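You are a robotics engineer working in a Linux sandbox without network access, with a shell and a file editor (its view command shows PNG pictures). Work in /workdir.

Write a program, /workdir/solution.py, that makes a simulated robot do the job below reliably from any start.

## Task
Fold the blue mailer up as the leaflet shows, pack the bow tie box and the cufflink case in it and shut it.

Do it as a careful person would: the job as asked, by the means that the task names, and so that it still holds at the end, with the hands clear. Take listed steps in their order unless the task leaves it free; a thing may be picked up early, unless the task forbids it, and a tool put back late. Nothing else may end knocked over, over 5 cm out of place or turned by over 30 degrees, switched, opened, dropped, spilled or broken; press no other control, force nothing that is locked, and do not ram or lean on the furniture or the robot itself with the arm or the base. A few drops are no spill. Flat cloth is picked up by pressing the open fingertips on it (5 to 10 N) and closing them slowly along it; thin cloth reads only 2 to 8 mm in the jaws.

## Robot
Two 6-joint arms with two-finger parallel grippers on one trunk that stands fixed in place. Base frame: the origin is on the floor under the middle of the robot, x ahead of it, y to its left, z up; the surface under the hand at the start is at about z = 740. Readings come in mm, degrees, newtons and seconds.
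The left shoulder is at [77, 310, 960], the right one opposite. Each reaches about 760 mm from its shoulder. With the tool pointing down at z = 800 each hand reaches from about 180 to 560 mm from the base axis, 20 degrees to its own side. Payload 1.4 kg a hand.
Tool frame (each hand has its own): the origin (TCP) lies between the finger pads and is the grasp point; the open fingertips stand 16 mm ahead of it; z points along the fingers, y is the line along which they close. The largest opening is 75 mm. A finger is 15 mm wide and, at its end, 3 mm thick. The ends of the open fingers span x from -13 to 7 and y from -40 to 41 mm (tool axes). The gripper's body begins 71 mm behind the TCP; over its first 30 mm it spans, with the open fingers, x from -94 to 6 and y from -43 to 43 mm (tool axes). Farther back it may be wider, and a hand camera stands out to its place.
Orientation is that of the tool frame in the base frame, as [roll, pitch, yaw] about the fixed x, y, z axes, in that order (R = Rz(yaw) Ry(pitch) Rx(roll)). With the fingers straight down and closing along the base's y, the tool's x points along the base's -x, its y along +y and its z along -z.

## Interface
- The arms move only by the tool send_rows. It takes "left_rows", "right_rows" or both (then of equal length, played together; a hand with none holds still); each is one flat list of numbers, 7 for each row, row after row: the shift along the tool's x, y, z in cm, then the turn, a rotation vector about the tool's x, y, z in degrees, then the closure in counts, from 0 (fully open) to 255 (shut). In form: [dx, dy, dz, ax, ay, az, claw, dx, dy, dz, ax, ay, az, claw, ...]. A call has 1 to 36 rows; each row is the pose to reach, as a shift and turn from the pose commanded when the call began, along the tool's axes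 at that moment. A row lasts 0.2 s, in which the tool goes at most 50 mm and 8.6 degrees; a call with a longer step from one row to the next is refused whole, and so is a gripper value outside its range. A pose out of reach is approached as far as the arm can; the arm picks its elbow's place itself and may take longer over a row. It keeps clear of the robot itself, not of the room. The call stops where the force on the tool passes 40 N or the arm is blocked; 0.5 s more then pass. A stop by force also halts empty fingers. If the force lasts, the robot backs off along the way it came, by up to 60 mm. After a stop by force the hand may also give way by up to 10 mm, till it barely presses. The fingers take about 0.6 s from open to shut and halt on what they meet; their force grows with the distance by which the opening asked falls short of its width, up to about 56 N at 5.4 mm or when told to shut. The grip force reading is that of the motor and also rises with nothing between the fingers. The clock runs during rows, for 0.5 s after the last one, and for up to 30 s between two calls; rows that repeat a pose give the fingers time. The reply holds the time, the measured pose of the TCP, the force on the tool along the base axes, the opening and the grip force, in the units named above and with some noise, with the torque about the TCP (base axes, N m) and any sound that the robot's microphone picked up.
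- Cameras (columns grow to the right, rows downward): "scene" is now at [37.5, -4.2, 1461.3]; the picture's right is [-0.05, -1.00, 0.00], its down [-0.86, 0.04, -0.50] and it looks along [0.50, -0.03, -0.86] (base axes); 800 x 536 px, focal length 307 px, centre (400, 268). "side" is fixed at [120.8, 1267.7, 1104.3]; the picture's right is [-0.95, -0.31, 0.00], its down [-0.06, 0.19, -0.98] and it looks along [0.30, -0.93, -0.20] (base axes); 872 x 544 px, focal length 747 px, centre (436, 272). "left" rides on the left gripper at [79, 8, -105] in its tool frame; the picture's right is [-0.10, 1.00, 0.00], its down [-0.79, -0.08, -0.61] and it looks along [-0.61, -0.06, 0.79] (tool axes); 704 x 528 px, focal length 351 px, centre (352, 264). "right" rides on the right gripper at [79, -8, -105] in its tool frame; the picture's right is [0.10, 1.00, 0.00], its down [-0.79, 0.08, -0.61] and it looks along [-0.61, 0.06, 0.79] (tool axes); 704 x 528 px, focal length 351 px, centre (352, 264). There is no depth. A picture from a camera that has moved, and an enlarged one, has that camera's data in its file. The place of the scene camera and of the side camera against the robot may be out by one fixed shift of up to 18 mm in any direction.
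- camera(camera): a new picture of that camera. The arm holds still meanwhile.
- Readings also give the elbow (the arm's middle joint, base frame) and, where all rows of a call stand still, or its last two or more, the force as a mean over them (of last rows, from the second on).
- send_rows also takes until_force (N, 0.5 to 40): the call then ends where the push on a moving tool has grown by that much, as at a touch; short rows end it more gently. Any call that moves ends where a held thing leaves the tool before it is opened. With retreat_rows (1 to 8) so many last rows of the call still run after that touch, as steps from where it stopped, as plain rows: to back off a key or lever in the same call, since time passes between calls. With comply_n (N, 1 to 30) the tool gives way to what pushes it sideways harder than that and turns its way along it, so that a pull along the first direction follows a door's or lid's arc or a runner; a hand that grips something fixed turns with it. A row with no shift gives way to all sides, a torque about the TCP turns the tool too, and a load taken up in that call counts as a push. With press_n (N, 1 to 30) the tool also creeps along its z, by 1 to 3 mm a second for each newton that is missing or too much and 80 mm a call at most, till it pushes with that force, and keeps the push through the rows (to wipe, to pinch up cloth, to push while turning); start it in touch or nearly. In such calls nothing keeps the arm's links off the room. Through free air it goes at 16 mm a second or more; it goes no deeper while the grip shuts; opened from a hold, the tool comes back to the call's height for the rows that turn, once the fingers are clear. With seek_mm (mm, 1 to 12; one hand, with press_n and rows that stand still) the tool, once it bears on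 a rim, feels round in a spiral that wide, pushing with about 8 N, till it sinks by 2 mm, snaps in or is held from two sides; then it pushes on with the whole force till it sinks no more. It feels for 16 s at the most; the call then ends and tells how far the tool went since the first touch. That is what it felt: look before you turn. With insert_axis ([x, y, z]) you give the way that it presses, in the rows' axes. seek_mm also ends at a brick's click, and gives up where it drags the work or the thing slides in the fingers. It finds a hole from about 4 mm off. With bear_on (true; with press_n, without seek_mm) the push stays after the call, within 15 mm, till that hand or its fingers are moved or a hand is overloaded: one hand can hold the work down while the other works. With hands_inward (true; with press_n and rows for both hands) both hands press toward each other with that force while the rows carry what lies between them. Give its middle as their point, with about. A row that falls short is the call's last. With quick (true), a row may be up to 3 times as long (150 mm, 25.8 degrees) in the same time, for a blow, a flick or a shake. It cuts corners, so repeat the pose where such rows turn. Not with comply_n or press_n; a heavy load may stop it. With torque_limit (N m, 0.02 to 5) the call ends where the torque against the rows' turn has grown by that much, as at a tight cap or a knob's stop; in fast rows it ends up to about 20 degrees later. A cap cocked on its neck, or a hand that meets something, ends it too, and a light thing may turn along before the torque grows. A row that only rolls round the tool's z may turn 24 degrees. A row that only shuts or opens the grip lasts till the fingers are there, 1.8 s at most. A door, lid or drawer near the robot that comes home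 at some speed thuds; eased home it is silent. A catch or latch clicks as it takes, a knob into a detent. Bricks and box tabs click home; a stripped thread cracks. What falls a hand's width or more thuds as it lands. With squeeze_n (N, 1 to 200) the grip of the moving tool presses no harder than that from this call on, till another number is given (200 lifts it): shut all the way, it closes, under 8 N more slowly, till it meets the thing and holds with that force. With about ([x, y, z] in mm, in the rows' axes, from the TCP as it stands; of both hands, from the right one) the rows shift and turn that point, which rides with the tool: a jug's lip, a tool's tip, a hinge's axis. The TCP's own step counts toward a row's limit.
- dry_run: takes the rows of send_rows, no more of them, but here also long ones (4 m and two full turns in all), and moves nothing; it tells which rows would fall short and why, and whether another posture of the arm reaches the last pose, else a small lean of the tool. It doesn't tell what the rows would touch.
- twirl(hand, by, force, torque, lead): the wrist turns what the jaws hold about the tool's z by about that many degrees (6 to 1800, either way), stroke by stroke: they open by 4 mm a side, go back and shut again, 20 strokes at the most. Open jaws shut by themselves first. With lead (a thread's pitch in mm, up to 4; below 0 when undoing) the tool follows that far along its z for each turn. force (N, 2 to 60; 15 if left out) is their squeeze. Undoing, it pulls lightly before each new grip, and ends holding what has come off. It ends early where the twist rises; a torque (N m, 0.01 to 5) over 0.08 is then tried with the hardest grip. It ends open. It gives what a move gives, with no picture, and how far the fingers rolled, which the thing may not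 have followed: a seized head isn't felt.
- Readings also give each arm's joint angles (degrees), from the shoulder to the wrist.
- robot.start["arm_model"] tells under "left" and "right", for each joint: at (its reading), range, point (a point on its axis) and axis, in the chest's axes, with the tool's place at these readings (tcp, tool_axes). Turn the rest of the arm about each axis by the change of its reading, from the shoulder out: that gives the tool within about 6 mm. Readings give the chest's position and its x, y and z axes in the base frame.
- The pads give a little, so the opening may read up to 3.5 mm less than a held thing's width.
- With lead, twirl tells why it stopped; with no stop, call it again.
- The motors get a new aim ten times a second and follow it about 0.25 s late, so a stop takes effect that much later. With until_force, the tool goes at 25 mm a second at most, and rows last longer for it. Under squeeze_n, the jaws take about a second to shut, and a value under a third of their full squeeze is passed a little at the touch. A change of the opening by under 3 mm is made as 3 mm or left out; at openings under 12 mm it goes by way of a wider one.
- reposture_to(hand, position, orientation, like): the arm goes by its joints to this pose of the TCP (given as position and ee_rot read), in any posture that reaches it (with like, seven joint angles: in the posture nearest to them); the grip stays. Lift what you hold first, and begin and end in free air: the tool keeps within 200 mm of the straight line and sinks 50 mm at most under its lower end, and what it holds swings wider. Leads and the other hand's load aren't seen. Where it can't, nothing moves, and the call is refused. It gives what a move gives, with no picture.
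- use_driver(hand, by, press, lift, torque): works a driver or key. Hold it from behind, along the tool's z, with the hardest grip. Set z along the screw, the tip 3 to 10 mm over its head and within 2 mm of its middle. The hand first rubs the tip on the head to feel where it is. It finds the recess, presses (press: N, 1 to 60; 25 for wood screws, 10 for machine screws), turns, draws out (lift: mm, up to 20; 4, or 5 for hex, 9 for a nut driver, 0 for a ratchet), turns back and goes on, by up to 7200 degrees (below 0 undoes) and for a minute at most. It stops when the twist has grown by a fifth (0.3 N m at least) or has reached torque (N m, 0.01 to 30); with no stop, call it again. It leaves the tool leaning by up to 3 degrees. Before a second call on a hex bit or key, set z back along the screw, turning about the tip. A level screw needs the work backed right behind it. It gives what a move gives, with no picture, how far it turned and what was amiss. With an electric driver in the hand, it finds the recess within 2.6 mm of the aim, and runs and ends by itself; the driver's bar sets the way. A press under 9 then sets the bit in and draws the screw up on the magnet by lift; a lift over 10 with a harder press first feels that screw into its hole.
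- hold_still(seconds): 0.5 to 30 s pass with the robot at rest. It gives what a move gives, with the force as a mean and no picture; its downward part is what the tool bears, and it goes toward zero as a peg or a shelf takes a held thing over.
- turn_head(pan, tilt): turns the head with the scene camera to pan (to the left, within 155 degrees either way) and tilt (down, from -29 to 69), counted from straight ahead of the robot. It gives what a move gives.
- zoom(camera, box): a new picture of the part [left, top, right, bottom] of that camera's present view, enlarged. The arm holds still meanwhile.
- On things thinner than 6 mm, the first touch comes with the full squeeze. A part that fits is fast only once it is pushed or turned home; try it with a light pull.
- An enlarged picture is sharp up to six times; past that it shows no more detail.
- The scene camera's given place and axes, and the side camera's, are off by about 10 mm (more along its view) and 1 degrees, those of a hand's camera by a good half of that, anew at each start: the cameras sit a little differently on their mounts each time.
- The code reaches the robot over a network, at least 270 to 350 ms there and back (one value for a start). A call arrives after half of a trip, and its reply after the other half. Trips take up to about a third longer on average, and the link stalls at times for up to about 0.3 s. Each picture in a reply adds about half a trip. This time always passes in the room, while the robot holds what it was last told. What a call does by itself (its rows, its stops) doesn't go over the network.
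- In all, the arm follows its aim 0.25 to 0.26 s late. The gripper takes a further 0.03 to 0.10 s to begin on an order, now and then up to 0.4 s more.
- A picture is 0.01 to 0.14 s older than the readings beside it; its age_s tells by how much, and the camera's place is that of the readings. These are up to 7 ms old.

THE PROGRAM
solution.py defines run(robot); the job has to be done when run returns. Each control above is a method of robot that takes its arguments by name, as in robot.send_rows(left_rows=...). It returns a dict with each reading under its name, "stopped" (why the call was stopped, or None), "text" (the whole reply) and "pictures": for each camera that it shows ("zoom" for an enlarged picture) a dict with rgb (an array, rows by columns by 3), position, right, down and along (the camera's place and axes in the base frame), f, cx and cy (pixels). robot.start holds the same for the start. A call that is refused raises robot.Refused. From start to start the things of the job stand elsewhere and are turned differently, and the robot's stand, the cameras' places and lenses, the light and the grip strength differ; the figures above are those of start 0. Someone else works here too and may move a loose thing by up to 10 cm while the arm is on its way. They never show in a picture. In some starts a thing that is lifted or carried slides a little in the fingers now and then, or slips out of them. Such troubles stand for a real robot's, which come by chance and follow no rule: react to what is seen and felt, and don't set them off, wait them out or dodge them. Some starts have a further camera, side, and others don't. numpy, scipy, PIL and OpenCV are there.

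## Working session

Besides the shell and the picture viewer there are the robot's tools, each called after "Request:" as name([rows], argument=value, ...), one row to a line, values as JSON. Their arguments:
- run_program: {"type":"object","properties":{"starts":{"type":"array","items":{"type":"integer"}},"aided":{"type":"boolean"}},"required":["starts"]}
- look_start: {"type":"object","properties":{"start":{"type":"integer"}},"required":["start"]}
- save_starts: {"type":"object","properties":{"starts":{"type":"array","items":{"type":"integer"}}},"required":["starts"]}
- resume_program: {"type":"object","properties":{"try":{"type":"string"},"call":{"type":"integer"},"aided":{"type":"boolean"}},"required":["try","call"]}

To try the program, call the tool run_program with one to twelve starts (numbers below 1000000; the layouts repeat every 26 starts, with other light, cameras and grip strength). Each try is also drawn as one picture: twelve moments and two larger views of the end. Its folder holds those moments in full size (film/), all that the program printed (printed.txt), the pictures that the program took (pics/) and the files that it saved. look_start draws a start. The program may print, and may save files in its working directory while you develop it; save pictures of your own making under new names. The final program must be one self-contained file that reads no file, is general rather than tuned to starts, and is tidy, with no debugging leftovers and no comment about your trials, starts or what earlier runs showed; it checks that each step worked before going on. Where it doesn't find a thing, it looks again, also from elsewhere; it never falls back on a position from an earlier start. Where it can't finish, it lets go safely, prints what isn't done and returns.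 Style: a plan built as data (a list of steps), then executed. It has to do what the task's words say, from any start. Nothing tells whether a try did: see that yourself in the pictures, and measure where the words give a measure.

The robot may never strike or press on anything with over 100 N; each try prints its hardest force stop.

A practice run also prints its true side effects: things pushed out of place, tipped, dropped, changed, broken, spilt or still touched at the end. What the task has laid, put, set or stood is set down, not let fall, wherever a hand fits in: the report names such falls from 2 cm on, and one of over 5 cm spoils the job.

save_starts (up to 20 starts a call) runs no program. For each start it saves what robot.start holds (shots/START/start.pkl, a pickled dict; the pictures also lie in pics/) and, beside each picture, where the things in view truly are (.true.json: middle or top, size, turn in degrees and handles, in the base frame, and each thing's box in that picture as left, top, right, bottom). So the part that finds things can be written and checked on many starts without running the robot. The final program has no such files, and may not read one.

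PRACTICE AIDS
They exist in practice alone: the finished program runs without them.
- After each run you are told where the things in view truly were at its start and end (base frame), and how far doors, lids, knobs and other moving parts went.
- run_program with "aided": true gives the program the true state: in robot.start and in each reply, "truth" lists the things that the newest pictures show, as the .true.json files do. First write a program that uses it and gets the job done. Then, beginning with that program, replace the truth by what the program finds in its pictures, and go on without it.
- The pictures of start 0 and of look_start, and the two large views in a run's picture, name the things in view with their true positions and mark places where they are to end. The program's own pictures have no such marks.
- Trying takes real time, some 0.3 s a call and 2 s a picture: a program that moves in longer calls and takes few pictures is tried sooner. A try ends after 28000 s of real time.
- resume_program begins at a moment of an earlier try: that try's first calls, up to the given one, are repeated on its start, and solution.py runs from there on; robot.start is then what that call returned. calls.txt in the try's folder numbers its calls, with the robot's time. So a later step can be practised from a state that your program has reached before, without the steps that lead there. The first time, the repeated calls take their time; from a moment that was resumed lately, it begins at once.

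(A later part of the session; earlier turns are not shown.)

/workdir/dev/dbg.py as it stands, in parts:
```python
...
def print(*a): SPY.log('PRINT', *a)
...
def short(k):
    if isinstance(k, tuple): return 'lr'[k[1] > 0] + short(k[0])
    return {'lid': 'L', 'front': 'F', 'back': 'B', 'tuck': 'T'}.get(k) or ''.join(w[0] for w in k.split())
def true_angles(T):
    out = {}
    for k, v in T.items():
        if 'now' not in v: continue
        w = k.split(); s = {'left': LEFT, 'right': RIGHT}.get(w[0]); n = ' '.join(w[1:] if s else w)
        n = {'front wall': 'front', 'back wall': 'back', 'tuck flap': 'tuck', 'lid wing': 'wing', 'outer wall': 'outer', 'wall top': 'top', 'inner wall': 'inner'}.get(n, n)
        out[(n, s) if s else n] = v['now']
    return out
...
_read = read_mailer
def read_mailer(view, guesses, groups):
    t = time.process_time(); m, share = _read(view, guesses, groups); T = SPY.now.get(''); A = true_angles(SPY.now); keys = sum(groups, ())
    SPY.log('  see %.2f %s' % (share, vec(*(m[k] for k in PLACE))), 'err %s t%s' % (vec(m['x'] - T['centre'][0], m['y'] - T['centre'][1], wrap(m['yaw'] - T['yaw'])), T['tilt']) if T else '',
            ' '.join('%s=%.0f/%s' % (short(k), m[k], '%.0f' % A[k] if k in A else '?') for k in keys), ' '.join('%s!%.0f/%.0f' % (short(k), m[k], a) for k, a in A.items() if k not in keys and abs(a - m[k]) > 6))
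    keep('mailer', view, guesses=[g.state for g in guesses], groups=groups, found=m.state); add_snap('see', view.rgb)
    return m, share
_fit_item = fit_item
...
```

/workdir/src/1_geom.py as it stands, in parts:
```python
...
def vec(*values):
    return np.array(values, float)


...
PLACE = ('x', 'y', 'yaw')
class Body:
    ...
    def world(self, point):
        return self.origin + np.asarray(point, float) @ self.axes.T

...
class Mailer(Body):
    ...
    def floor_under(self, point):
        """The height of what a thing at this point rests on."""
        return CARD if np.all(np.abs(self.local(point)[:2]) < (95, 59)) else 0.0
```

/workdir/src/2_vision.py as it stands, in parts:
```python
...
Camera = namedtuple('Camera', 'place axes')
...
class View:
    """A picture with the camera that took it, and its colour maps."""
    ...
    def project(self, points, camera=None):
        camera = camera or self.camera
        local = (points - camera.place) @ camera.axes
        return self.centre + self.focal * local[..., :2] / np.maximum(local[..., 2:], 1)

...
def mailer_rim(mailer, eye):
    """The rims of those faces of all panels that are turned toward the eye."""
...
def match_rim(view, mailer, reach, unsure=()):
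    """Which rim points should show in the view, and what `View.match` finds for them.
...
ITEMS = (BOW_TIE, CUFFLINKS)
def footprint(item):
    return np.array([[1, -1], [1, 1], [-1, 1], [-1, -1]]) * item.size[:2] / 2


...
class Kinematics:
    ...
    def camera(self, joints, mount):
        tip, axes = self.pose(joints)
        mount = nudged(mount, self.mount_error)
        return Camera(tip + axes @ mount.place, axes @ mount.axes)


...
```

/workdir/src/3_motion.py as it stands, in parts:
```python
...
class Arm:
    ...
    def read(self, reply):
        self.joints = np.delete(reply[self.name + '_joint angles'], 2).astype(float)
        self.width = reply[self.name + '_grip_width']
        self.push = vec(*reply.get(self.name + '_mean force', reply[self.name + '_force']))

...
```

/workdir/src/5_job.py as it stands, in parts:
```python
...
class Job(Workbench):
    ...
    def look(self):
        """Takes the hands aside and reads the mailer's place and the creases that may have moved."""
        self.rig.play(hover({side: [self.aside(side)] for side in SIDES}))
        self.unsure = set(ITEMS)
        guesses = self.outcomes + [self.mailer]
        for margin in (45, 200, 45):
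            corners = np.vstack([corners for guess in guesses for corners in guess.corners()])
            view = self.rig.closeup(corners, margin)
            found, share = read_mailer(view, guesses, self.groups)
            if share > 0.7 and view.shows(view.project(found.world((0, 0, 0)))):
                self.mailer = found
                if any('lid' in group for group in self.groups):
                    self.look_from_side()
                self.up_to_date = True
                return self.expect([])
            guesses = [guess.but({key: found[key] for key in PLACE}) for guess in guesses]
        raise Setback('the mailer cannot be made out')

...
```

```bash
cd /workdir && cat dev/dbg.py dev/x.py dev/mk.py dev/show.sh dev/m.py dev/vt.py; ls runs | tail -5; ls runs/047*
```

```text
# ================================================================ development only
import pickle, base64, time, traceback
np.set_printoptions(precision=1, suppress=True, linewidth=200)
SPY = None
def print(*a): SPY.log('PRINT', *a)
class Spy:
    def __init__(s, robot, n=0):
        s.r = robot; s.start = robot.start; s.Refused = robot.Refused; s.n = n; s.f = open('log.txt', 'w'); s.T = {}; s.now = {}; s.snaps = []; s.clock = 0; s.views = []; s.side = None; s.hasside = 'side' in robot.start.get('pictures', {}) or n > 0; s.note(robot.start)
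    def log(s, *a): s.f.write('%d/%.0fs ' % (s.n, s.clock) + ' '.join(map(str, a)) + '\n'); s.f.flush()
    def note(s, r):
        s.clock = r.get('clock', s.clock)
        if r.get('truth'):
            s.now = {t['name'].replace('blue mailer', '').strip(): t for t in r['truth']}; s.T.update(s.now)
        s.last = r
        for l in r['text'].split('\n'):
            if l.startswith(('stopped', 'sound', 'heard')) or 'out of reach' in l: s.log('   !!', l[:170])
    def __getattr__(s, name):
        def call(**k):
            r = getattr(s.r, name)(**k); s.n += 1; s.note(r); return r
        return call
def short(k):
    if isinstance(k, tuple): return 'lr'[k[1] > 0] + short(k[0])
    return {'lid': 'L', 'front': 'F', 'back': 'B', 'tuck': 'T'}.get(k) or ''.join(w[0] for w in k.split())
def true_angles(T):
    out = {}
    for k, v in T.items():
        if 'now' not in v: continue
        w = k.split(); s = {'left': LEFT, 'right': RIGHT}.get(w[0]); n = ' '.join(w[1:] if s else w)
        n = {'front wall': 'front', 'back wall': 'back', 'tuck flap': 'tuck', 'lid wing': 'wing', 'outer wall': 'outer', 'wall top': 'top', 'inner wall': 'inner'}.get(n, n)
        out[(n, s) if s else n] = v['now']
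    return out
def state(job, tag, *sides):
    s = job.rig.robot; m = job.mailer; only = getattr(job, 'only', None)
    t = ' '.join('%s=%.0f' % (short(k), v) for k, v in true_angles(s.now).items() if abs(v) > 2 and (not only or short(k) in only))
    for n in ('', 'bow tie box', 'cufflink case'):
        T = s.now.get(n)
        if T and (n == '' or only and 'items' in only): t += ' %s%s y%.0f t%s' % (n[:3] or 'M', vec(*T['centre']), T['yaw'], T['tilt'])
    for side in sides:
        a = job.arms[side]; t = '%s%s F%s w%.1f ' % (a.name[0], m.local(a.tip), (a.push @ m.axes).round(), a.width) + t
    s.log(tag, t)
def add_snap(tag, rgb):
    s = SPY; im = cv2.resize(rgb[:, :, ::-1], (450, 300), interpolation=cv2.INTER_AREA); im = ((im / 255.) ** 0.7 * 255).astype(np.uint8)
    cv2.putText(im, '%d %s' % (s.n, tag), (5, 20), 0, 0.6, (0, 255, 255), 2); cv2.imwrite('snap_%03d.jpg' % s.n, im)
def snap(job, tag, cam='side', at=(0, 0, 60), r=140):
    s = job.rig.robot; p = job.mailer.world(at)
    if cam == 'side' and s.hasside:
        if s.side is None:
            try: s.side = View(s.camera(camera='side')['pictures']['side'])
            except Exception: s.hasside = False; return snap(job, tag, cam, at, r)
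        c = s.side; h = vec(1.3, .87) * r * c.scale(p); m = np.clip(c.project(p), h, c.size - h)
        v = View(s.zoom(camera='side', box=[int(x) for x in (*(m - h), *(m + h))])['pictures']['zoom'])
    else: v = job.rig.closeup(p, r)
    add_snap(tag, v.rgb)
def keep(kind, v, **k):
    pickle.dump(dict(kind=kind, n=SPY.n, png=cv2.imencode('.jpg', v.rgb, [1, 97])[1], f=v.focal, cx=v.centre[0] + .5, cy=v.centre[1] + .5, cam=tuple(v.camera), truth=dict(SPY.now), **k), open('view_%03d.pkl' % SPY.n, 'wb'))
_read = read_mailer
def read_mailer(view, guesses, groups):
    t = time.process_time(); m, share = _read(view, guesses, groups); T = SPY.now.get(''); A = true_angles(SPY.now); keys = sum(groups, ())
    SPY.log('  see %.2f %s' % (share, vec(*(m[k] for k in PLACE))), 'err %s t%s' % (vec(m['x'] - T['centre'][0], m['y'] - T['centre'][1], wrap(m['yaw'] - T['yaw'])), T['tilt']) if T else '',
            ' '.join('%s=%.0f/%s' % (short(k), m[k], '%.0f' % A[k] if k in A else '?') for k in keys), ' '.join('%s!%.0f/%.0f' % (short(k), m[k], a) for k, a in A.items() if k not in keys and abs(a - m[k]) > 6))
    keep('mailer', view, guesses=[g.state for g in guesses], groups=groups, found=m.state); add_snap('see', view.rgb)
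    return m, share
_fit_item = fit_item
def fit_item(view, item, near, mailer):
    b, share = _fit_item(view, item, near, mailer); T = SPY.now.get(item.name); M = SPY.T.get('')
    if b: SPY.log('  item %s %.2f %s' % (item.name[:3], share, vec(*(b[k] for k in PLACE))), 'err %s z%.0f t%s' % (vec(b['x'] - T['centre'][0], b['y'] - T['centre'][1], wrap(b['yaw'] - T['yaw'], 180)), T['centre'][2], T['tilt']) if T else '', 'uv %s' % mailer.local(b.origin)[:2] if mailer.floor_under(b.origin) else '')
    keep('item', view, item=item.name, near=near, mailer=mailer.state)
    return b, share
_stray = stray_card
def stray_card(view, mailer, margin):
    a = _stray(view, mailer, margin)
    if margin > 5 and a > 250: SPY.log('  stray %.0f' % a); add_snap('stray', view.rgb)
    return a
def checkpoint(job, name):
    s = job.rig.robot; o = job.rig.overview
    d = dict(n=s.n, index=name, arms={k: dict(vars(a), model=dict(vars(a.model))) for k, a in job.arms.items()}, cam=tuple(o.camera), f=o.focal, c=o.centre, size=o.size,
             mailer=job.mailer.state, items={k.name: v.state for k, v in job.items.items()},
             rest={k: v for k, v in vars(job).items() if k not in ('rig', 'arms', 'mailer', 'items', 'unsure', 'only', 'shots')})
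    pickle.dump(d, open('cp_%s.pkl' % name, 'wb'))
def begin(robot):
    global SPY
    d = pickle.loads(base64.b64decode(RESUME)) if RESUME else None
    SPY = spy = Spy(robot, d['n'] if d else 0)
    if d and 'left_joint angles' not in robot.start: spy.start = spy.hold_still(seconds=0.5)
    job = Job(spy); job.first = 0
    if d:
        for k, a in job.arms.items():
            m = d['arms'][k].pop('model'); vars(a).update(d['arms'][k]); a.strain = np.zeros(6); vars(a.model).update(m)
        job.rig.overview = View(dict(rgb=np.zeros((d['size'][1], d['size'][0], 3), np.uint8), f=d['f'], cx=d['c'][0] + .5, cy=d['c'][1] + .5), Camera(*d['cam']))
        job.mailer = Mailer(d['mailer']); job.items = {i: Body(d['items'][i.name]) for i in ITEMS if i.name in d['items']}; vars(job).update(d['rest']); job.first = d.get('index', 0)
    return job
def trace(job, steps, snaps):
    """log the hands after each contact move in these plan steps; snaps: {step: (at, r)}"""
    play = Rig.play
    def traced(rig, *moves):
        for m in moves:
            play(rig, m)
            if job.step in steps and not m.free:
                state(job, '    .', *m.paths)
                if job.step in snaps: snap(job, 'step %d' % job.step, *snaps[job.step])
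    Rig.play = traced
def drive(job, stop=99, only=None):
    plan = make_plan(job)
    for i, step in list(enumerate(plan))[job.first:stop]:
        if only and i not in only: continue
        job.step = i; SPY.log('[%d] %s' % (i, step.what))
        try: ok = carry_out(job, step)
        except Exception: SPY.log('CRASH', traceback.format_exc()[-900:]); return
        if not ok: SPY.log('FAILED', i); return
        checkpoint(job, i + 1)
    SPY.log('DONE')
def run(robot):
    j=begin(robot); j.only=('items',); j.first=0; j.clicks={-1:2,1:2}; j.calibrated={-1,1}; j.up_to_date=False
    j.mailer=j.mailer.but({'back':91,'front':89.3,'lid':-1,'tuck':16})
    trace(j,(17,18),{})
    play=Rig.play
    def pl(rig,*moves):
        for m in moves:
            play(rig,m)
            if j.step in (17,18) and not m.free and abs(j.mailer.local(j.arms[list(m.paths)[0]].tip)[0])<90 and m.options.get('firm'): snap(j,'pack','side',(0,0,90),150)
    Rig.play=pl
    drive(j,only=(3,4,17,18,19,20,21))
import sys,glob,base64,pickle
src=''.join(open(f).read() for f in sorted(glob.glob('src/*.py')))
if len(sys.argv)>1:
    cp=''
    if len(sys.argv)>2:
        run,name=sys.argv[2].split(':'); f=glob.glob(f'runs/{run}*/cp_{name}.pkl')[0]; raw=open(f,'rb').read(); cp=base64.b64encode(raw).decode()
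        print('resume',f.split('/')[1],pickle.loads(raw)['n'])
    src+=open('dev/dbg.py').read()+f'RESUME = {cp!r}\n'+open(sys.argv[1]).read()
compile(src,'solution.py','exec'); open('solution.py','w').write(src)
n=${1:-$(ls runs | tail -1 | cut -c1-3)}
for d in runs/${n}*; do echo $d; cut -c1-200 $d/log.txt; tail -4 $d/printed.txt | cut -c1-300; done
"""montage of snaps: m.py RUNDIR [first last | list]"""
import sys,glob,cv2,numpy as np
d=glob.glob(f'runs/{sys.argv[1]}*')[0]; fs=sorted(glob.glob(d+'/snap_*.jpg')); a=[int(x) for x in sys.argv[2:]]
n=lambda f:int(f[-7:-4])
if len(a)==2: fs=[f for f in fs if a[0]<=n(f)<=a[1]]
elif a: fs=[f for f in fs if n(f) in a]
L=[cv2.imread(f) for f in fs[:16]]; c=4 if len(L)>9 else 3; L+=[0*L[0]]*(-len(L)%c)
cv2.imwrite('view/s.png',np.vstack([np.hstack(L[i:i+c]) for i in range(0,len(L),c)]))
"""vision test on saved views"""
import sys,glob,pickle,time
G={}; exec(''.join(open(f).read() for f in sorted(glob.glob('src/*.py')))+open('dev/dbg.py').read(),G); globals().update(G)
def load(f):
    for d in pickle.load(open(f,'rb')):
        v=View(dict(rgb=cv2.imdecode(d['png'],1),f=d['f'],cx=d['cx'],cy=d['cy']),Camera(*d['cam'])); yield d,v
def draw(v,m):
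    im=np.ascontiguousarray(v.rgb[:,:,::-1]); used,found,n,ok=match_rim(v,m,2); px=v.project(mailer_rim(m,v.camera.place).points[used])
    for p,o in zip(px,ok): cv2.circle(im,tuple(int(round(c)) for c in p),1,(0,255,0) if o else (0,0,255),-1)
    return im
if __name__=='__main__' or 1:
  if sys.argv[0].endswith('vt.py'):
    rng=np.random.default_rng(0)
    E=lambda *w:{(k+' ear',s):(0,110) for k in ('front','back') for s in SIDES}
    cases={('026','peeled'):{'front':(0,40),'tuck':(0,40)},('036','back'):{'back':(0,110),'lid':(-10,20),'tuck':(0,40)},('036','front'):{'front':(0,110),'back':(60,100)},('036','carry'):{'front':(60,110),'back':(60,100)},
      ('037','ears'):{'back':(60,100),**E()},('040','seated'):{'lid':(-10,40),'tuck':(0,40),('wing',1):(0,90),('wing',-1):(0,90)},
      ('040','wings'):{'lid':(-10,90),'tuck':(0,40),('wing',1):(0,90),('wing',-1):(0,90)},('044','lower'):{'lid':(0,92),'tuck':(0,40),('wing',1):(0,90),('wing',-1):(0,90)},
      ('045','shut'):{'lid':(0,92),'tuck':(0,120)},('046','tuck'):{'lid':(0,92),'tuck':(0,120)},('046','shut'):{'lid':(0,92),'tuck':(0,120)}}
    ims=[]
    for (run,tag),uns in cases.items():
        for d,v in load(glob.glob(f'runs/{run}*/views.pkl')[0]):
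            if d['tag']!=tag: continue
            m=Mailer(d['mailer']).but(true_angles(d['truth'])); m=m.but({'back':91,'front':89.3} if run>='040' else {})
            for rep in range(2):
                g=m.but({k:m[k]+rng.uniform(-1,1)*a for k,a in zip(PLACE,(25,25,8))}).but({k:np.clip(m[k]+rng.uniform(-15,15),*r) for k,r in uns.items() if not (k=='lid' and 'back' in uns)})
                t=time.time(); r,sc=read_mailer(v,[g],([('lid','tuck')] if 'lid' in uns else [('tuck',)]*('tuck' in uns))+[(k,) for k in uns if k not in ('lid','tuck')] if 'back' not in uns else [(k,) for k in uns if k!='lid'])
                print(run,tag,'%.1fs'%(time.time()-t),'%.2f'%sc,'%.0f/%.0f'%(rim_score(v,r,2)[0],rim_score(v,m,2)[0]),vec(*(r[k]-m[k] for k in PLACE)),' '.join('%.0f/%.0f'%(r[k],m[k]) for k in uns),round(stray_card(v,r,10)),round(stray_card(v,r.but({'x':r['x']+20}),10)))
            ims.append(cv2.resize(draw(v,r),(600,400),interpolation=cv2.INTER_AREA))
    ims+= [0*ims[0]]*(-len(ims)%3)
    cv2.imwrite('view/s.png',np.vstack([np.hstack(ims[i:i+3]) for i in range(0,len(ims),3)]))
043_start4
044_start4
045_start4
046_start4
047_start4
calls.txt
film
film.png
log.txt
pics
printed.txt
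snap_158.jpg
snap_159.jpg
snap_160.jpg
snap_168.jpg
snap_169.jpg
snap_170.jpg
snap_178.jpg
snap_179.jpg
snap_180.jpg
snap_188.jpg
snap_189.jpg
snap_190.jpg
snap_198.jpg
snap_199.jpg
snap_200.jpg
snap_208.jpg
snap_209.jpg
snap_210.jpg
solution.py
view_158.pkl
view_159.pkl
view_160.pkl
view_168.pkl
view_169.pkl
view_170.pkl
view_178.pkl
view_179.pkl
view_180.pkl
view_188.pkl
view_189.pkl
view_190.pkl
view_198.pkl
view_199.pkl
view_200.pkl
view_208.pkl
view_209.pkl
view_210.pkl
```

```bash
cd /workdir && head -12 runs/047_start4/log.txt | cut -c1-220; cat > dev/vv.py <<'EOF'
"""vv.py RUN n [n ...]: re-read saved mailer views with the current code and draw them"""
import sys,glob,pickle,time
G={}; exec(''.join(open(f).read() for f in sorted(glob.glob('src/*.py')))+open('dev/dbg.py').read(),G); globals().update(G)
def load(f):
    d=pickle.load(open(f,'rb')); return d,View(dict(rgb=cv2.imdecode(d['png'],1),f=d['f'],cx=d['cx'],cy=d['cy']),Camera(*d['cam']))
def bright(v): return np.ascontiguousarray(((v.rgb[:,:,::-1]/255.)**0.7*255).astype(np.uint8))
def draw(v,m):
    im=bright(v); used,found,n,ok=match_rim(v,m,2); px=v.project(mailer_rim(m,v.camera.place).points[used])
    for p,o in zip(px,ok): cv2.circle(im,tuple(int(round(c)) for c in p),1,(0,255,0) if o else (0,0,255),-1)
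    return im
def montage(ims,w=700):
    ims=[cv2.resize(i,(w,w*2//3),interpolation=cv2.INTER_AREA) for i in ims]; c=1 if len(ims)==1 else 2 if len(ims)<5 else 3; ims+=[0*ims[0]]*(-len(ims)%c)
    cv2.imwrite('view/s.png',np.vstack([np.hstack(ims[i:i+c]) for i in range(0,len(ims),c)]))
if sys.argv[0].endswith('vv.py'):
    ims=[]
    for a in sys.argv[1:]:
        run,n=a.split(':')
        d,v=load(glob.glob(f'runs/{run}*/view_{int(n):03d}.pkl')[0])
        if d['kind']=='mailer':
            t=time.time(); m,share=_read(v,[Mailer(g) for g in d['guesses']],d['groups']); A=true_angles(d['truth'])
            sys.stdout.write('%s %.1fs %.2f %s %s\n'%(a,time.time()-t,share,vec(*(m[k] for k in PLACE)),' '.join('%s=%.0f/%.0f'%(short(k),m[k],x) for k,x in A.items() if abs(x)>2 or abs(m[k])>2)))
            ims.append(draw(v,m))
        else:
            it=[i for i in ITEMS if i.name==d['item']][0]; b,share=_fit_item(v,it,d['near'],Mailer(d['mailer'])); im=bright(v)
            if b:
                cv2.polylines(im,[np.round(v.project(b.world(np.pad(footprint(it),((0,0),(0,1)),constant_values=it.size[2]+Mailer(d['mailer']).floor_under(b.origin))))).astype(np.int32)],True,(0,255,0),1)
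                sys.stdout.write('%s %.2f %s\n'%(a,share,vec(*(b[k] for k in PLACE))))
            ims.append(im)
    montage(ims,800 if len(ims)<5 else 560)
EOF
python3 dev/vv.py 047:158
```

```text
156/408s [3] move the bow tie box out of the way
158/409s   see 0.59 [429.2   1.6 -88.2] err [ 0.2 11.6 -0.2] t0  
159/409s   see 0.67 [429.3   2.  -88.3] err [ 0.3 12.  -0.3] t0  
160/409s   see 0.58 [429.2   1.6 -88.1] err [ 0.2 11.6 -0.1] t0  
160/409s PRINT move the bow tie box out of the way: the mailer cannot be made out
168/421s   see 0.59 [429.2   1.6 -88.2] err [ 0.2 11.6 -0.2] t0  
169/421s   see 0.69 [429.3   1.9 -88.1] err [ 0.3 11.9 -0.1] t0  
170/421s   see 0.58 [429.2   1.6 -88.1] err [ 0.2 11.6 -0.1] t0  
170/421s PRINT move the bow tie box out of the way: the mailer cannot be made out
178/433s   see 0.60 [429.2   1.6 -88.2] err [ 0.2 11.6 -0.2] t0  
179/433s   see 0.68 [429.3   1.9 -88.2] err [ 0.3 11.9 -0.2] t0  
180/433s   see 0.59 [429.2   1.6 -88.1] err [ 0.2 11.6 -0.1] t0  
047:158 0.2s 0.59 [429.    1.5 -88.1] lt=86/86 lfe=90/90 rt=85/85 rfe=90/90 lo=90/90 li=93/93 ro=90/90 ri=94/94 F=89/89 T=16/16
```

View /workdir/view/s.png

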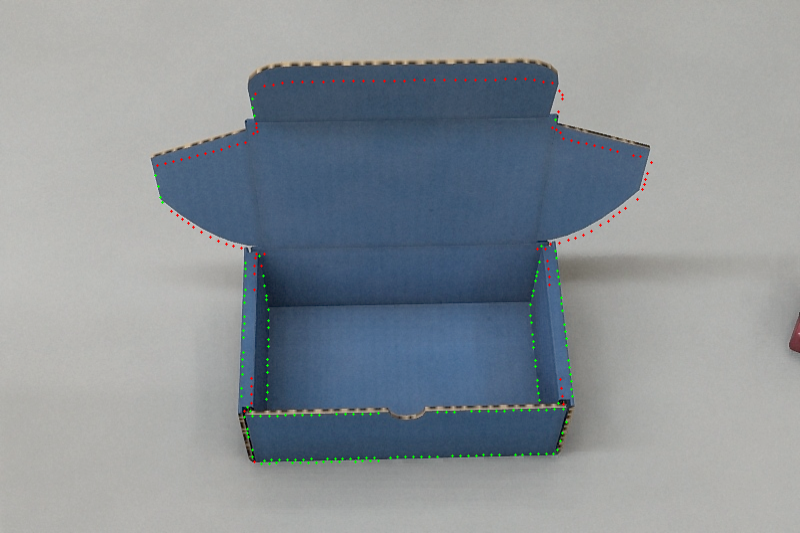

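```bash
cd /workdir && python3 - <<'EOF'
p='src/5_job.py'; s=open(p).read()
s=s.replace("""        guesses = self.outcomes + [self.mailer]
        for margin""","""        guesses = self.outcomes + [self.mailer]
        groups = self.groups or [('back',) if self.mailer['lid'] < 10 else ('lid', 'tuck')]
        for margin""")
s=s.replace("read_mailer(view, guesses, self.groups)","read_mailer(view, guesses, groups)")
s=s.replace("if any('lid' in group for group in self.groups):","if any('lid' in group for group in groups):")
open(p,'w').write(s)
EOF
python3 dev/mk.py dev/x.py 040:box
```

```text
resume 040_start4 156
```

Request:
resume_program(try="040_start4", call=156, aided=true)

```text
start 4: the program ran to its end; ended at 570 s after 104 calls; force stops 0; side effects: none; picture: runs/048_start4/film.png
truly, at the start (base frame, mm): blue mailer middle [447.0, 2.0, 741.0], turned 38.0 degrees; bow tie box middle [533.0, 450.0, 749.0], turned 56.0 degrees; blue mailer inside top [444.0, 5.0, 743.0], turned 38.0 degrees; cufflink case middle [506.0, -296.0, 751.0], turned 116.0 degrees; blue mailer tuck flap middle [282.0, 217.0, 741.0], turned to -0.0 degrees (shut 90.0, open 0.0); blue mailer right lid wing middle [423.0, 216.0, 741.0], turned to 0.0 degrees (shut 90.0, open 0.0); blue mailer left front ear middle [406.0, -144.0, 741.0], turned to -0.0 degrees (shut 90.0, open 0.0); blue mailer left inner wall middle [284.0, -123.0, 741.0], turned to -0.0 degrees (shut 90.0, open 0.0); blue mailer lid middle [335.0, 148.0, 741.0], turned to -0.0 degrees (shut 90.0, open 0.0)
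truly, at the end (base frame, mm): blue mailer middle [524.0, 79.0, 741.0], turned -75.0 degrees; bow tie box middle [521.0, 110.0, 752.0], turned 103.0 degrees; blue mailer inside top [528.0, 80.0, 743.0], turned -75.0 degrees; cufflink case middle [379.0, -473.0, 751.0], turned 180.0 degrees; blue mailer left wall top middle [500.0, 171.0, 809.0], turned to 86.0 degrees (shut 90.0, open 0.0); blue mailer left front ear middle [468.0, 163.0, 774.0], turned to 89.5 degrees (shut 90.0, open 0.0); blue mailer left lid wing middle [556.0, 203.0, 866.0], turned to 0.3 degrees (shut 90.0, open 0.0); blue mailer left outer wall middle [500.0, 174.0, 775.0], turned to 89.6 degrees (shut 90.0, open 0.0); blue mailer left inner wall middle [501.0, 167.0, 776.0], turned to 93.4 degrees (shut 90.0, open 0.0); blue mailer front wall middle [467.0, 64.0, 775.0], turned to 89.3 degrees (shut 90.0, open 0.0); blue mailer tuck flap middle [564.0, 89.0, 942.0], turned to 51.6 degrees (shut 90.0, open 0.0); blue mailer lid middle [584.0, 95.0, 866.0], turned to -0.7 degrees (shut 90.0, open 0.0); blue mailer back wall middle [582.0, 94.0, 775.0], turned to 88.9 degrees (shut 90.0, open 0.0)
truly, parts that move: blue mailer tuck flap turns from 90 (shut) to 0 (open) degrees: -0 at the start, -0 to 52.4 on the way, 51.6 at the end; blue mailer right lid wing turns from 90 (shut) to 0 (open) degrees: 0 at the start, 0 to 0.1 on the way, 0.1 at the end; blue mailer left front ear turns from 90 (shut) to 0 (open) degrees: -0 at the start, -0 to 89.5 on the way, 89.5 at the end; blue mailer left inner wall turns from 90 (shut) to 0 (open) degrees: -0 at the start, -0 to 93.4 on the way, 93.4 at the end; blue mailer lid turns from 90 (shut) to 0 (open) degrees: -0 at the start, -10.3 to 3 on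 the way, -0.7 at the end; blue mailer left lid wing turns from 90 (shut) to 0 (open) degrees: 0.3 at the start, 0.3 to 0.3 on the way, 0.3 at the end; blue mailer left wall top turns from 90 (shut) to 0 (open) degrees: 86 at the start, 86 to 86 on the way, 86 at the end; blue mailer right wall top turns from 90 (shut) to 0 (open) degrees: 85.4 at the start, 85.4 to 85.4 on the way, 85.4 at the end
```

```bash
cd /workdir && sh dev/show.sh; ls runs/048*/ | grep snap | tr '\n' ' '; python3 dev/m.py 048 160 260
```

```text
runs/048_start4
156/408s [3] move the bow tie box out of the way
158/409s   see 0.91 [429.3   1.7 -88. ] err [ 0.3 11.7  0. ] t0 B=89/? 
160/409s   item bow 1.00 [531.2 458.8  55.9] err [-1.8  8.8 -0.1] z749 t0 
162/414s   item bow 0.86 [533.9 467.1  55.7] err [ 0.9 17.1 -0.3] z749 t0 
172/436s   see 0.91 [429.2   1.8 -87.9] err [ 0.2 11.8  0.1] t0 B=89/? 
174/436s   item bow 0.88 [379.3 463.1  90.2] err [-0.7  9.1  0.2] z749 t0 
174/436s [4] move the cufflink case out of the way
176/436s   item cuf 1.00 [ 474.7 -294.6  -24.5] err [ 1.7 10.4 -0.5] z751 t0 
178/442s   item cuf 1.00 [ 473.1 -297.   155.7] err [ 0.1  8.  -0.3] z751 t0 
188/459s   see 0.90 [429.2   1.8 -87.9] err [ 0.2 11.8  0.1] t0 B=89/? 
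190/459s   item cuf 0.80 [ 382.2 -464.4    0.5] err [3.2 8.6 0.5] z751 t0 
190/459s [17] pack the bow tie box
192/459s   item bow 0.88 [379.3 463.   90.1] err [-0.7  9.   0.1] z749 t0 
194/466s   item bow 1.00 [376.9 470.3  90. ] err [-3.1 16.3  0. ] z749 t0 
195/468s     . l[-468.9  -36.2   37. ] F[0. 1. 2.] w69.9  M[429. -10. 741.] y-88 t0 bow[380. 454. 749.] y-90 t0 cuf[ 379. -473.  751.] y180 t0
196/470s     . l[-470.7  -34.9    5.9] F[ 1. -1.  3.] w69.9  M[429. -10. 741.] y-88 t0 bow[380. 454. 749.] y-90 t0 cuf[ 379. -473.  751.] y180 t0
197/473s     . l[-471.7  -35.8    5.3] F[ 1. -0.  2.] w49.2  M[429. -10. 741.] y-88 t0 bow[380. 454. 750.] y-90 t0 cuf[ 379. -473.  751.] y180 t0
199/484s     . l[-7.5 17.3 65. ] F[-1. -0.  4.] w49.2  M[428. -12. 752.] y-87 t10 bow[446.   1. 813.] y92 t7 cuf[ 379. -473.  751.] y180 t0
202/486s     . l[-23.3   0.8  30.5] F[6. 4. 4.] w49.2  M[427. -12. 754.] y-86 t13 bow[430.  16. 777.] y92 t1 cuf[ 379. -473.  751.] y180 t0
204/488s     . l[-27.2  -2.7  11.1] F[2. 1. 7.] w49.2  M[425. -11. 747.] y-86 t5 bow[426.  19. 759.] y92 t0 cuf[ 379. -473.  751.] y180 t0
206/490s     . l[-26.9  -1.8  11.1] F[-0. -1.  4.] w59.1  M[425. -11. 747.] y-86 t5 bow[426.  19. 758.] y92 t5 cuf[ 379. -473.  751.] y180 t0
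208/493s     . l[-28.6   0.  113.3] F[-4. -3. -4.] w59.1  M[440.  -5. 742.] y-90 t0 bow[444.  24. 752.] y88 t0 cuf[ 379. -473.  751.] y180 t0
210/496s   see 0.86 [524.1  90.5 -75. ] err [ 0.1 11.5 -0. ] t0 B=89/89 T!16/52
212/496s   item bow 1.00 [520.9 121.5 103.1] err [-0.1 11.5  0.1] z752 t0 uv [-30.7   4.9]
212/496s PRINT turn the mailer to face the robot: the work is out of reach
213/501s     . l[-360.3 -145.8  238.6] F[ 1. -2. -2.] w75.0  M[524.  79. 741.] y-75 t0 bow[521. 110. 752.] y103 t0 cuf[ 379. -473.  751.] y180 t0
214/503s     . r[ 416.  -352.1  240.4] F[-1. -0. -3.] w73.8  M[524.  79. 741.] y-75 t0 bow[521. 110. 752.] y103 t0 cuf[ 379. -473.  751.] y180 t0
215/504s     . l[-360.  -145.5  167.8] F[-1. -1.  1.] w75.0  M[524.  79. 741.] y-75 t0 bow[521. 110. 752.] y103 t0 cuf[ 379. -473.  751.] y180 t0
217/506s     . r[ 418.3 -351.4  170.1] F[1. 0. 1.] w73.8  M[524.  79. 741.] y-75 t0 bow[521. 110. 752.] y103 t0 cuf[ 379. -473.  751.] y180 t0
220/508s   see 0.76 [523.9  90.6 -75. ] err [-0.1 11.6 -0. ] t0 B=89/89 T!16/52
220/508s PRINT turn the mailer to face the robot: the work is out of reach
221/513s     . l[-360.7 -146.6  240.9] F[ 1.  0. -2.] w75.0  M[524.  79. 741.] y-75 t0 bow[521. 110. 752.] y103 t0 cuf[ 379. -473.  751.] y180 t0
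222/515s     . r[ 413.4 -353.6  242.1] F[-1. -2. -2.] w73.8  M[524.  79. 741.] y-75 t0 bow[521. 110. 752.] y103 t0 cuf[ 379. -473.  751.] y180 t0
223/516s     . l[-360.7 -144.4  171.2] F[-1.  1.  3.] w75.0  M[524.  79. 741.] y-75 t0 bow[521. 110. 752.] y103 t0 cuf[ 379. -473.  751.] y180 t0
225/518s     . r[ 415.7 -351.9  170.9] F[1. 0. 2.] w73.8  M[524.  79. 741.] y-75 t0 bow[521. 110. 752.] y103 t0 cuf[ 379. -473.  751.] y180 t0
228/521s   see 0.76 [524.   90.6 -75. ] err [-0.  11.6 -0. ] t0 B=89/89 T!16/52
228/521s PRINT turn the mailer to face the robot: the work is out of reach
229/525s     . l[-360.4 -145.3  242. ] F[ 1. -2. -4.] w75.0  M[524.  79. 741.] y-75 t0 bow[521. 110. 752.] y103 t0 cuf[ 379. -473.  751.] y180 t0
230/527s     . r[ 413.7 -353.4  243.8] F[-0. -1. -2.] w73.8  M[524.  79. 741.] y-75 t0 bow[521. 110. 752.] y103 t0 cuf[ 379. -473.  751.] y180 t0
231/528s     . l[-360.7 -144.2  170.3] F[0. 2. 3.] w75.0  M[524.  79. 741.] y-75 t0 bow[521. 110. 752.] y103 t0 cuf[ 379. -473.  751.] y180 t0
233/530s     . r[ 414.5 -353.4  172.9] F[2. 1. 2.] w73.8  M[524.  79. 741.] y-75 t0 bow[521. 110. 752.] y103 t0 cuf[ 379. -473.  751.] y180 t0
236/533s   see 0.77 [524.   90.6 -75. ] err [-0.  11.6 -0. ] t0 B=89/89 T!16/52
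236/533s PRINT turn the mailer to face the robot: the work is out of reach
237/537s     . l[-358.9 -146.5  241.7] F[ 0. -2. -4.] w75.0  M[524.  79. 741.] y-75 t0 bow[521. 110. 752.] y103 t0 cuf[ 379. -473.  751.] y180 t0
238/539s     . r[ 413.3 -353.   241.6] F[-1. -1. -3.] w73.8  M[524.  79. 741.] y-75 t0 bow[521. 110. 752.] y103 t0 cuf[ 379. -473.  751.] y180 t0
239/540s     . l[-359.8 -145.8  171.3] F[-1.  2.  3.] w75.0  M[524.  79. 741.] y-75 t0 bow[521. 110. 752.] y103 t0 cuf[ 379. -473.  751.] y180 t0
241/543s     . r[ 414.2 -352.9  169.8] F[2. 2. 2.] w73.8  M[524.  79. 741.] y-75 t0 bow[521. 110. 752.] y103 t0 cuf[ 379. -473.  751.] y180 t0
244/545s   see 0.76 [524.   90.6 -75. ] err [-0.  11.6 -0. ] t0 B=89/89 T!16/52
244/545s PRINT turn the mailer to face the robot: the work is out of reach
245/549s     . l[-359.1 -145.7  242. ] F[-0. -1. -3.] w75.0  M[524.  79. 741.] y-75 t0 bow[521. 110. 752.] y103 t0 cuf[ 379. -473.  751.] y180 t0
246/551s     . r[ 414.1 -351.9  242.3] F[-1. -1. -2.] w73.8  M[524.  79. 741.] y-75 t0 bow[521. 110. 752.] y103 t0 cuf[ 379. -473.  751.] y180 t0
247/553s     . l[-359.5 -145.4  172.6] F[-0.  1.  3.] w75.0  M[524.  79. 741.] y-75 t0 bow[521. 110. 752.] y103 t0 cuf[ 379. -473.  751.] y180 t0
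249/555s     . r[ 413.4 -354.   172.2] F[1. 1. 2.] w73.8  M[524.  79. 741.] y-75 t0 bow[521. 110. 752.] y103 t0 cuf[ 379. -473.  751.] y180 t0
252/557s   see 0.76 [523.9  90.6 -75. ] err [-0.1 11.6 -0. ] t0 B=89/89 T!16/52
252/557s PRINT turn the mailer to face the robot: the work is out of reach
253/562s     . l[-359.5 -146.2  241.5] F[ 0. -1. -3.] w75.0  M[524.  79. 741.] y-75 t0 bow[521. 110. 752.] y103 t0 cuf[ 379. -473.  751.] y180 t0
254/564s     . r[ 412.9 -353.7  242.6] F[-1. -1. -3.] w73.8  M[524.  79. 741.] y-75 t0 bow[521. 110. 752.] y103 t0 cuf[ 379. -473.  751.] y180 t0
255/565s     . l[-359.3 -145.7  171.6] F[-0.  1.  2.] w75.0  M[524.  79. 741.] y-75 t0 bow[521. 110. 752.] y103 t0 cuf[ 379. -473.  751.] y180 t0
257/568s     . r[ 413.9 -354.2  172.2] F[-1. -2.  1.] w73.8  M[524.  79. 741.] y-75 t0 bow[521. 110. 752.] y103 t0 cuf[ 379. -473.  751.] y180 t0
260/570s   see 0.77 [523.9  90.7 -75. ] err [-0.1 11.7 -0. ] t0 B=89/89 T!16/52
260/570s FAILED 17
snap_158.jpg snap_172.jpg snap_188.jpg snap_201.jpg snap_203.jpg snap_205.jpg snap_207.jpg snap_210.jpg snap_220.jpg snap_228.jpg snap_236.jpg snap_244.jpg snap_252.jpg snap_260.jpg 
```

View /workdir/view/s.png

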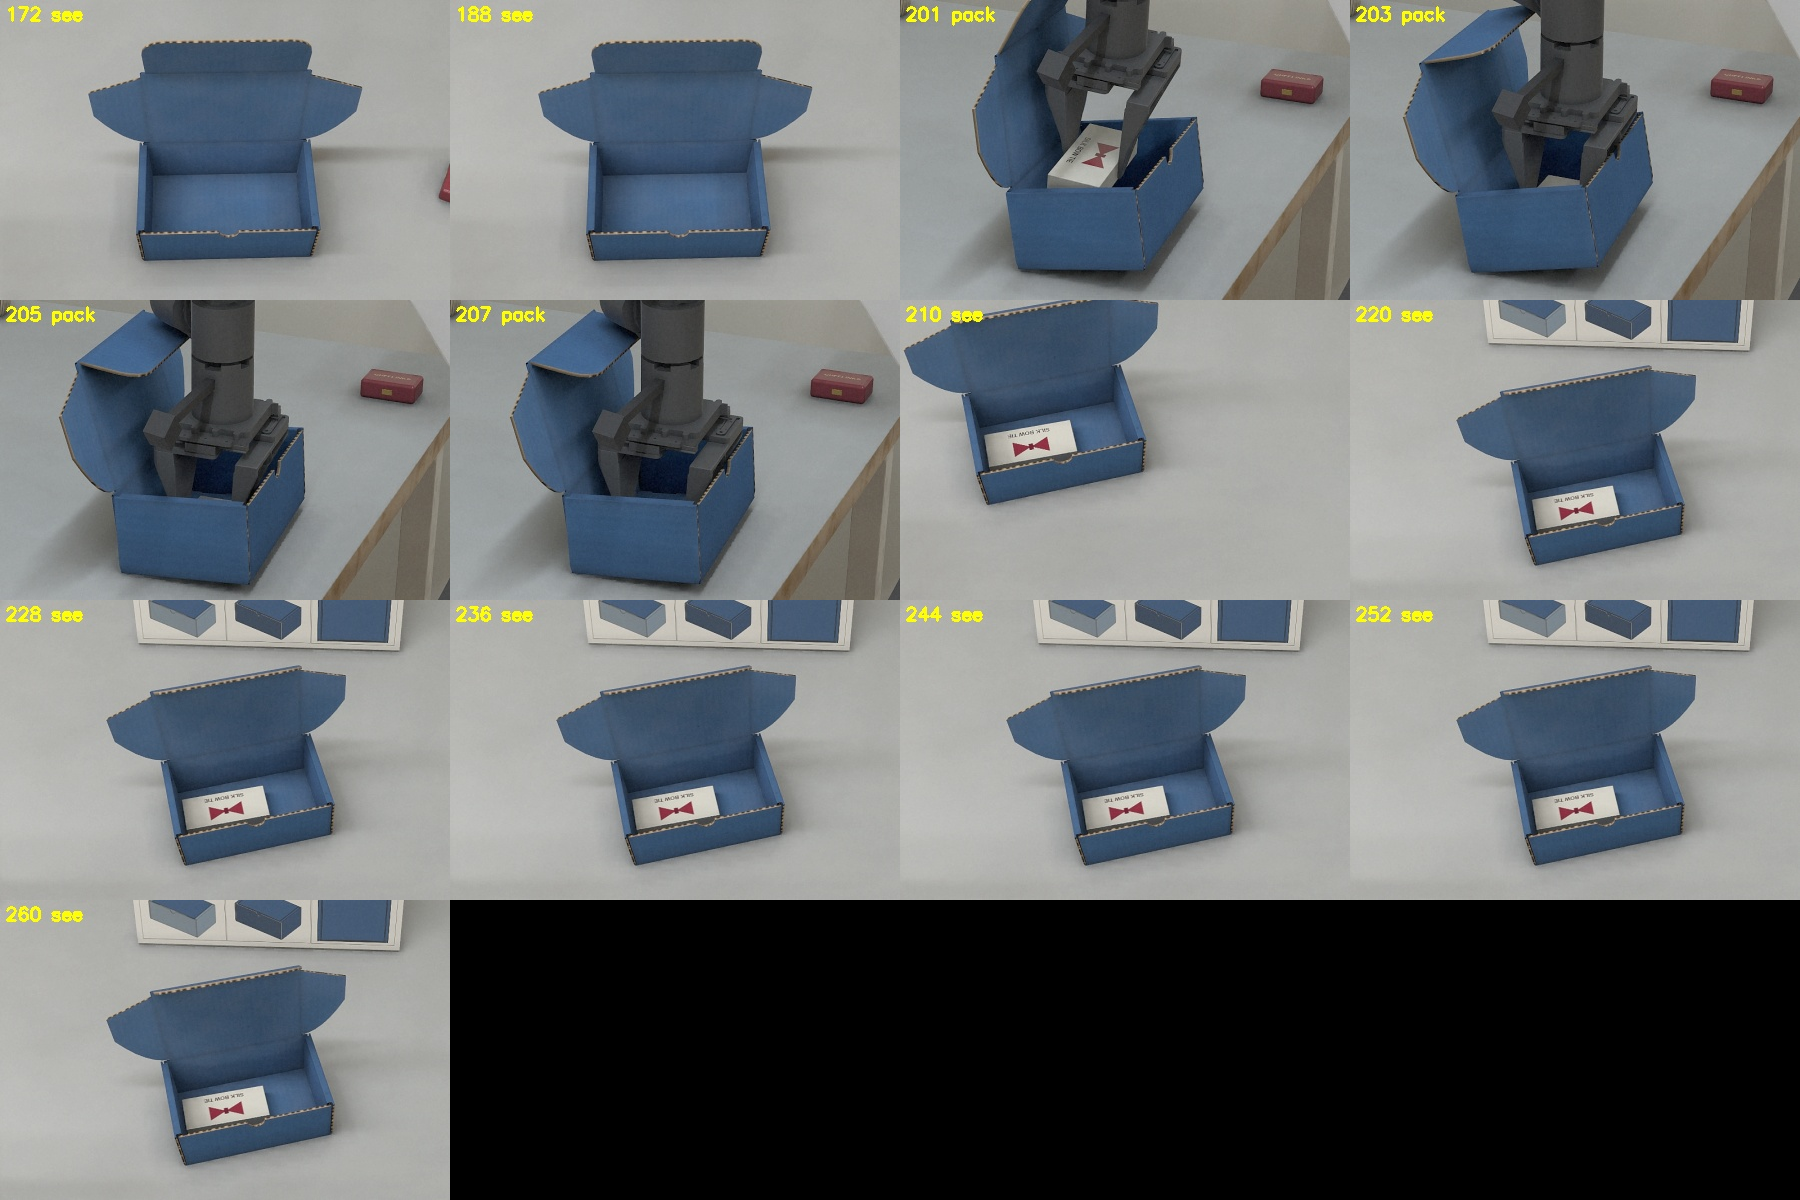

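```bash
cd /workdir && sed -n 195,212p runs/048_start4/calls.txt | cut -c1-250; ls runs/048_start4/film runs/048_start4/pics | head -60
```

```text
195 468.0 s send_rows
196 469.6 s send_rows
197 473.1 s send_rows
198 481.2 s send_rows
199 483.7 s send_rows
200 484.0 s camera
201 484.6 s zoom
202 486.2 s send_rows
203 486.5 s zoom
204 488.4 s send_rows
205 488.8 s zoom
206 490.4 s send_rows
207 490.7 s zoom
208 492.7 s send_rows
209 496.2 s send_rows
210 496.5 s zoom
211 497.9 s zoom
212 498.4 s zoom
runs/048_start4/film:
00_407s.png
01_429s.png
02_429s.png
03_452s.png
04_481s.png
05_481s.png
06_507s.png
07_507s.png
08_537s.png
09_566s.png
10_566s.png
11_570s.png

runs/048_start4/pics:
209_zoom.json
209_zoom.png
211_zoom.json
211_zoom.png
212_zoom.json
212_zoom.png
213_zoom.json
213_zoom.png
215_left.json
215_left.png
226_zoom.json
226_zoom.png
227_zoom.json
227_zoom.png
228_zoom.json
228_zoom.png
229_zoom.json
229_zoom.png
230_zoom.json
230_zoom.png
232_right.json
232_right.png
243_zoom.json
243_zoom.png
244_zoom.json
244_zoom.png
245_zoom.json
245_zoom.png
246_zoom.json
246_zoom.png
247_zoom.json
247_zoom.png
249_left.json
249_left.png
256_side.json
256_side.png
257_zoom.json
257_zoom.png
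259_zoom.json
259_zoom.png
261_zoom.json
261_zoom.png
263_zoom.json
263_zoom.png
266_zoom.json
```

View /workdir/runs/048_start4/film.png

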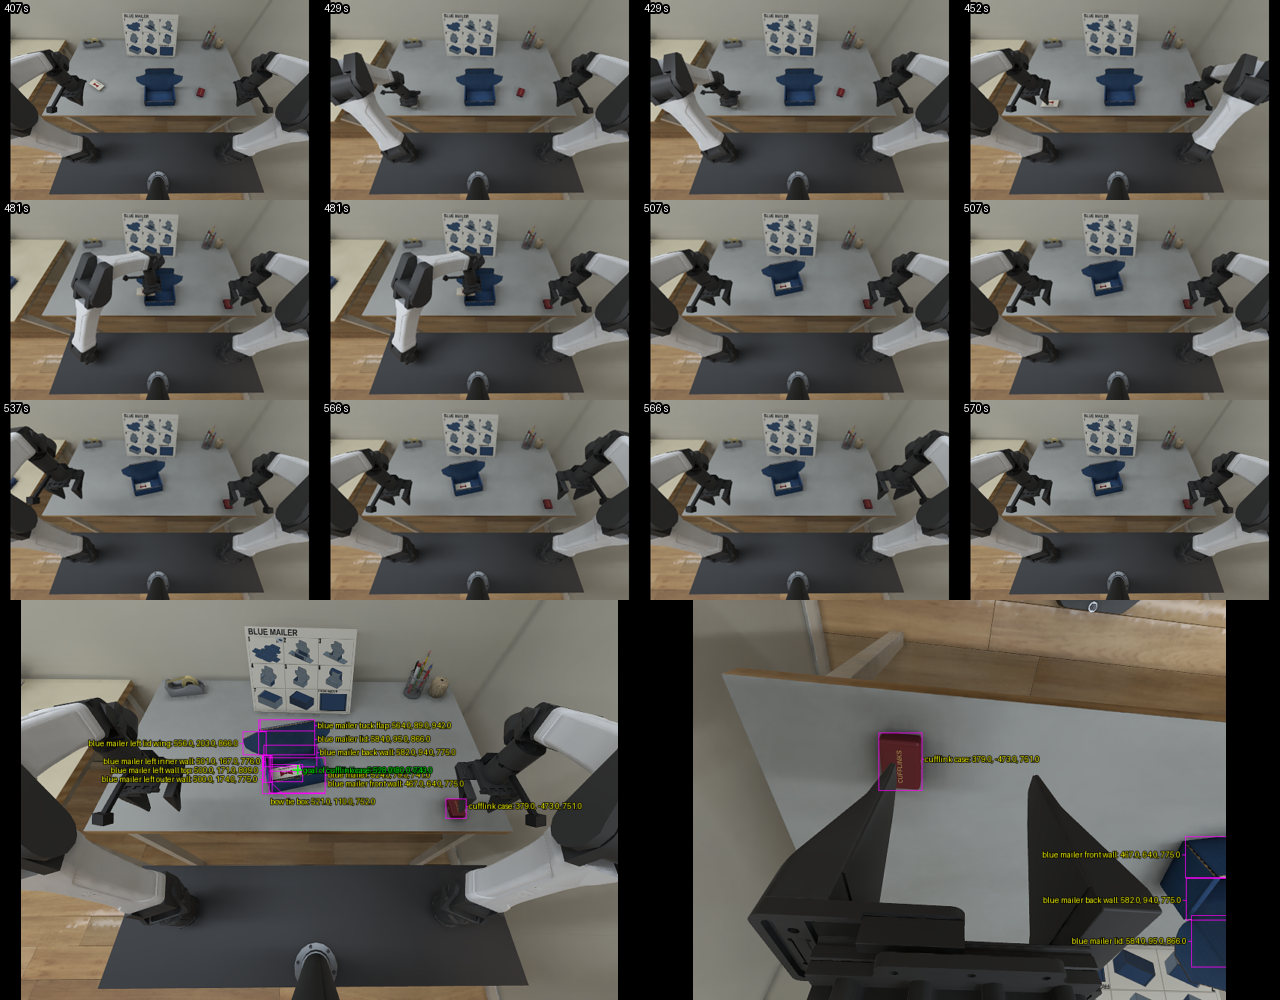

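```bash
cd /workdir && python3 - <<'EOF'
import cv2,numpy as np
a=cv2.imread('runs/048_start4/pics/256_side.png'); b=cv2.imread('runs/048_start4/pics/257_zoom.png')
a=((a/255.)**0.7*255).astype(np.uint8); b=((b/255.)**0.7*255).astype(np.uint8)
print(a.shape,b.shape)
a=cv2.resize(a[60:480,200:760],None,fx=1.6,fy=1.6)
b=cv2.resize(b,(int(b.shape[1]*a.shape[0]/b.shape[0]),a.shape[0]))
cv2.imwrite('view/s.png',np.hstack([a,b]))
EOF
```

```text
(544, 872, 3) (544, 872, 3)
```

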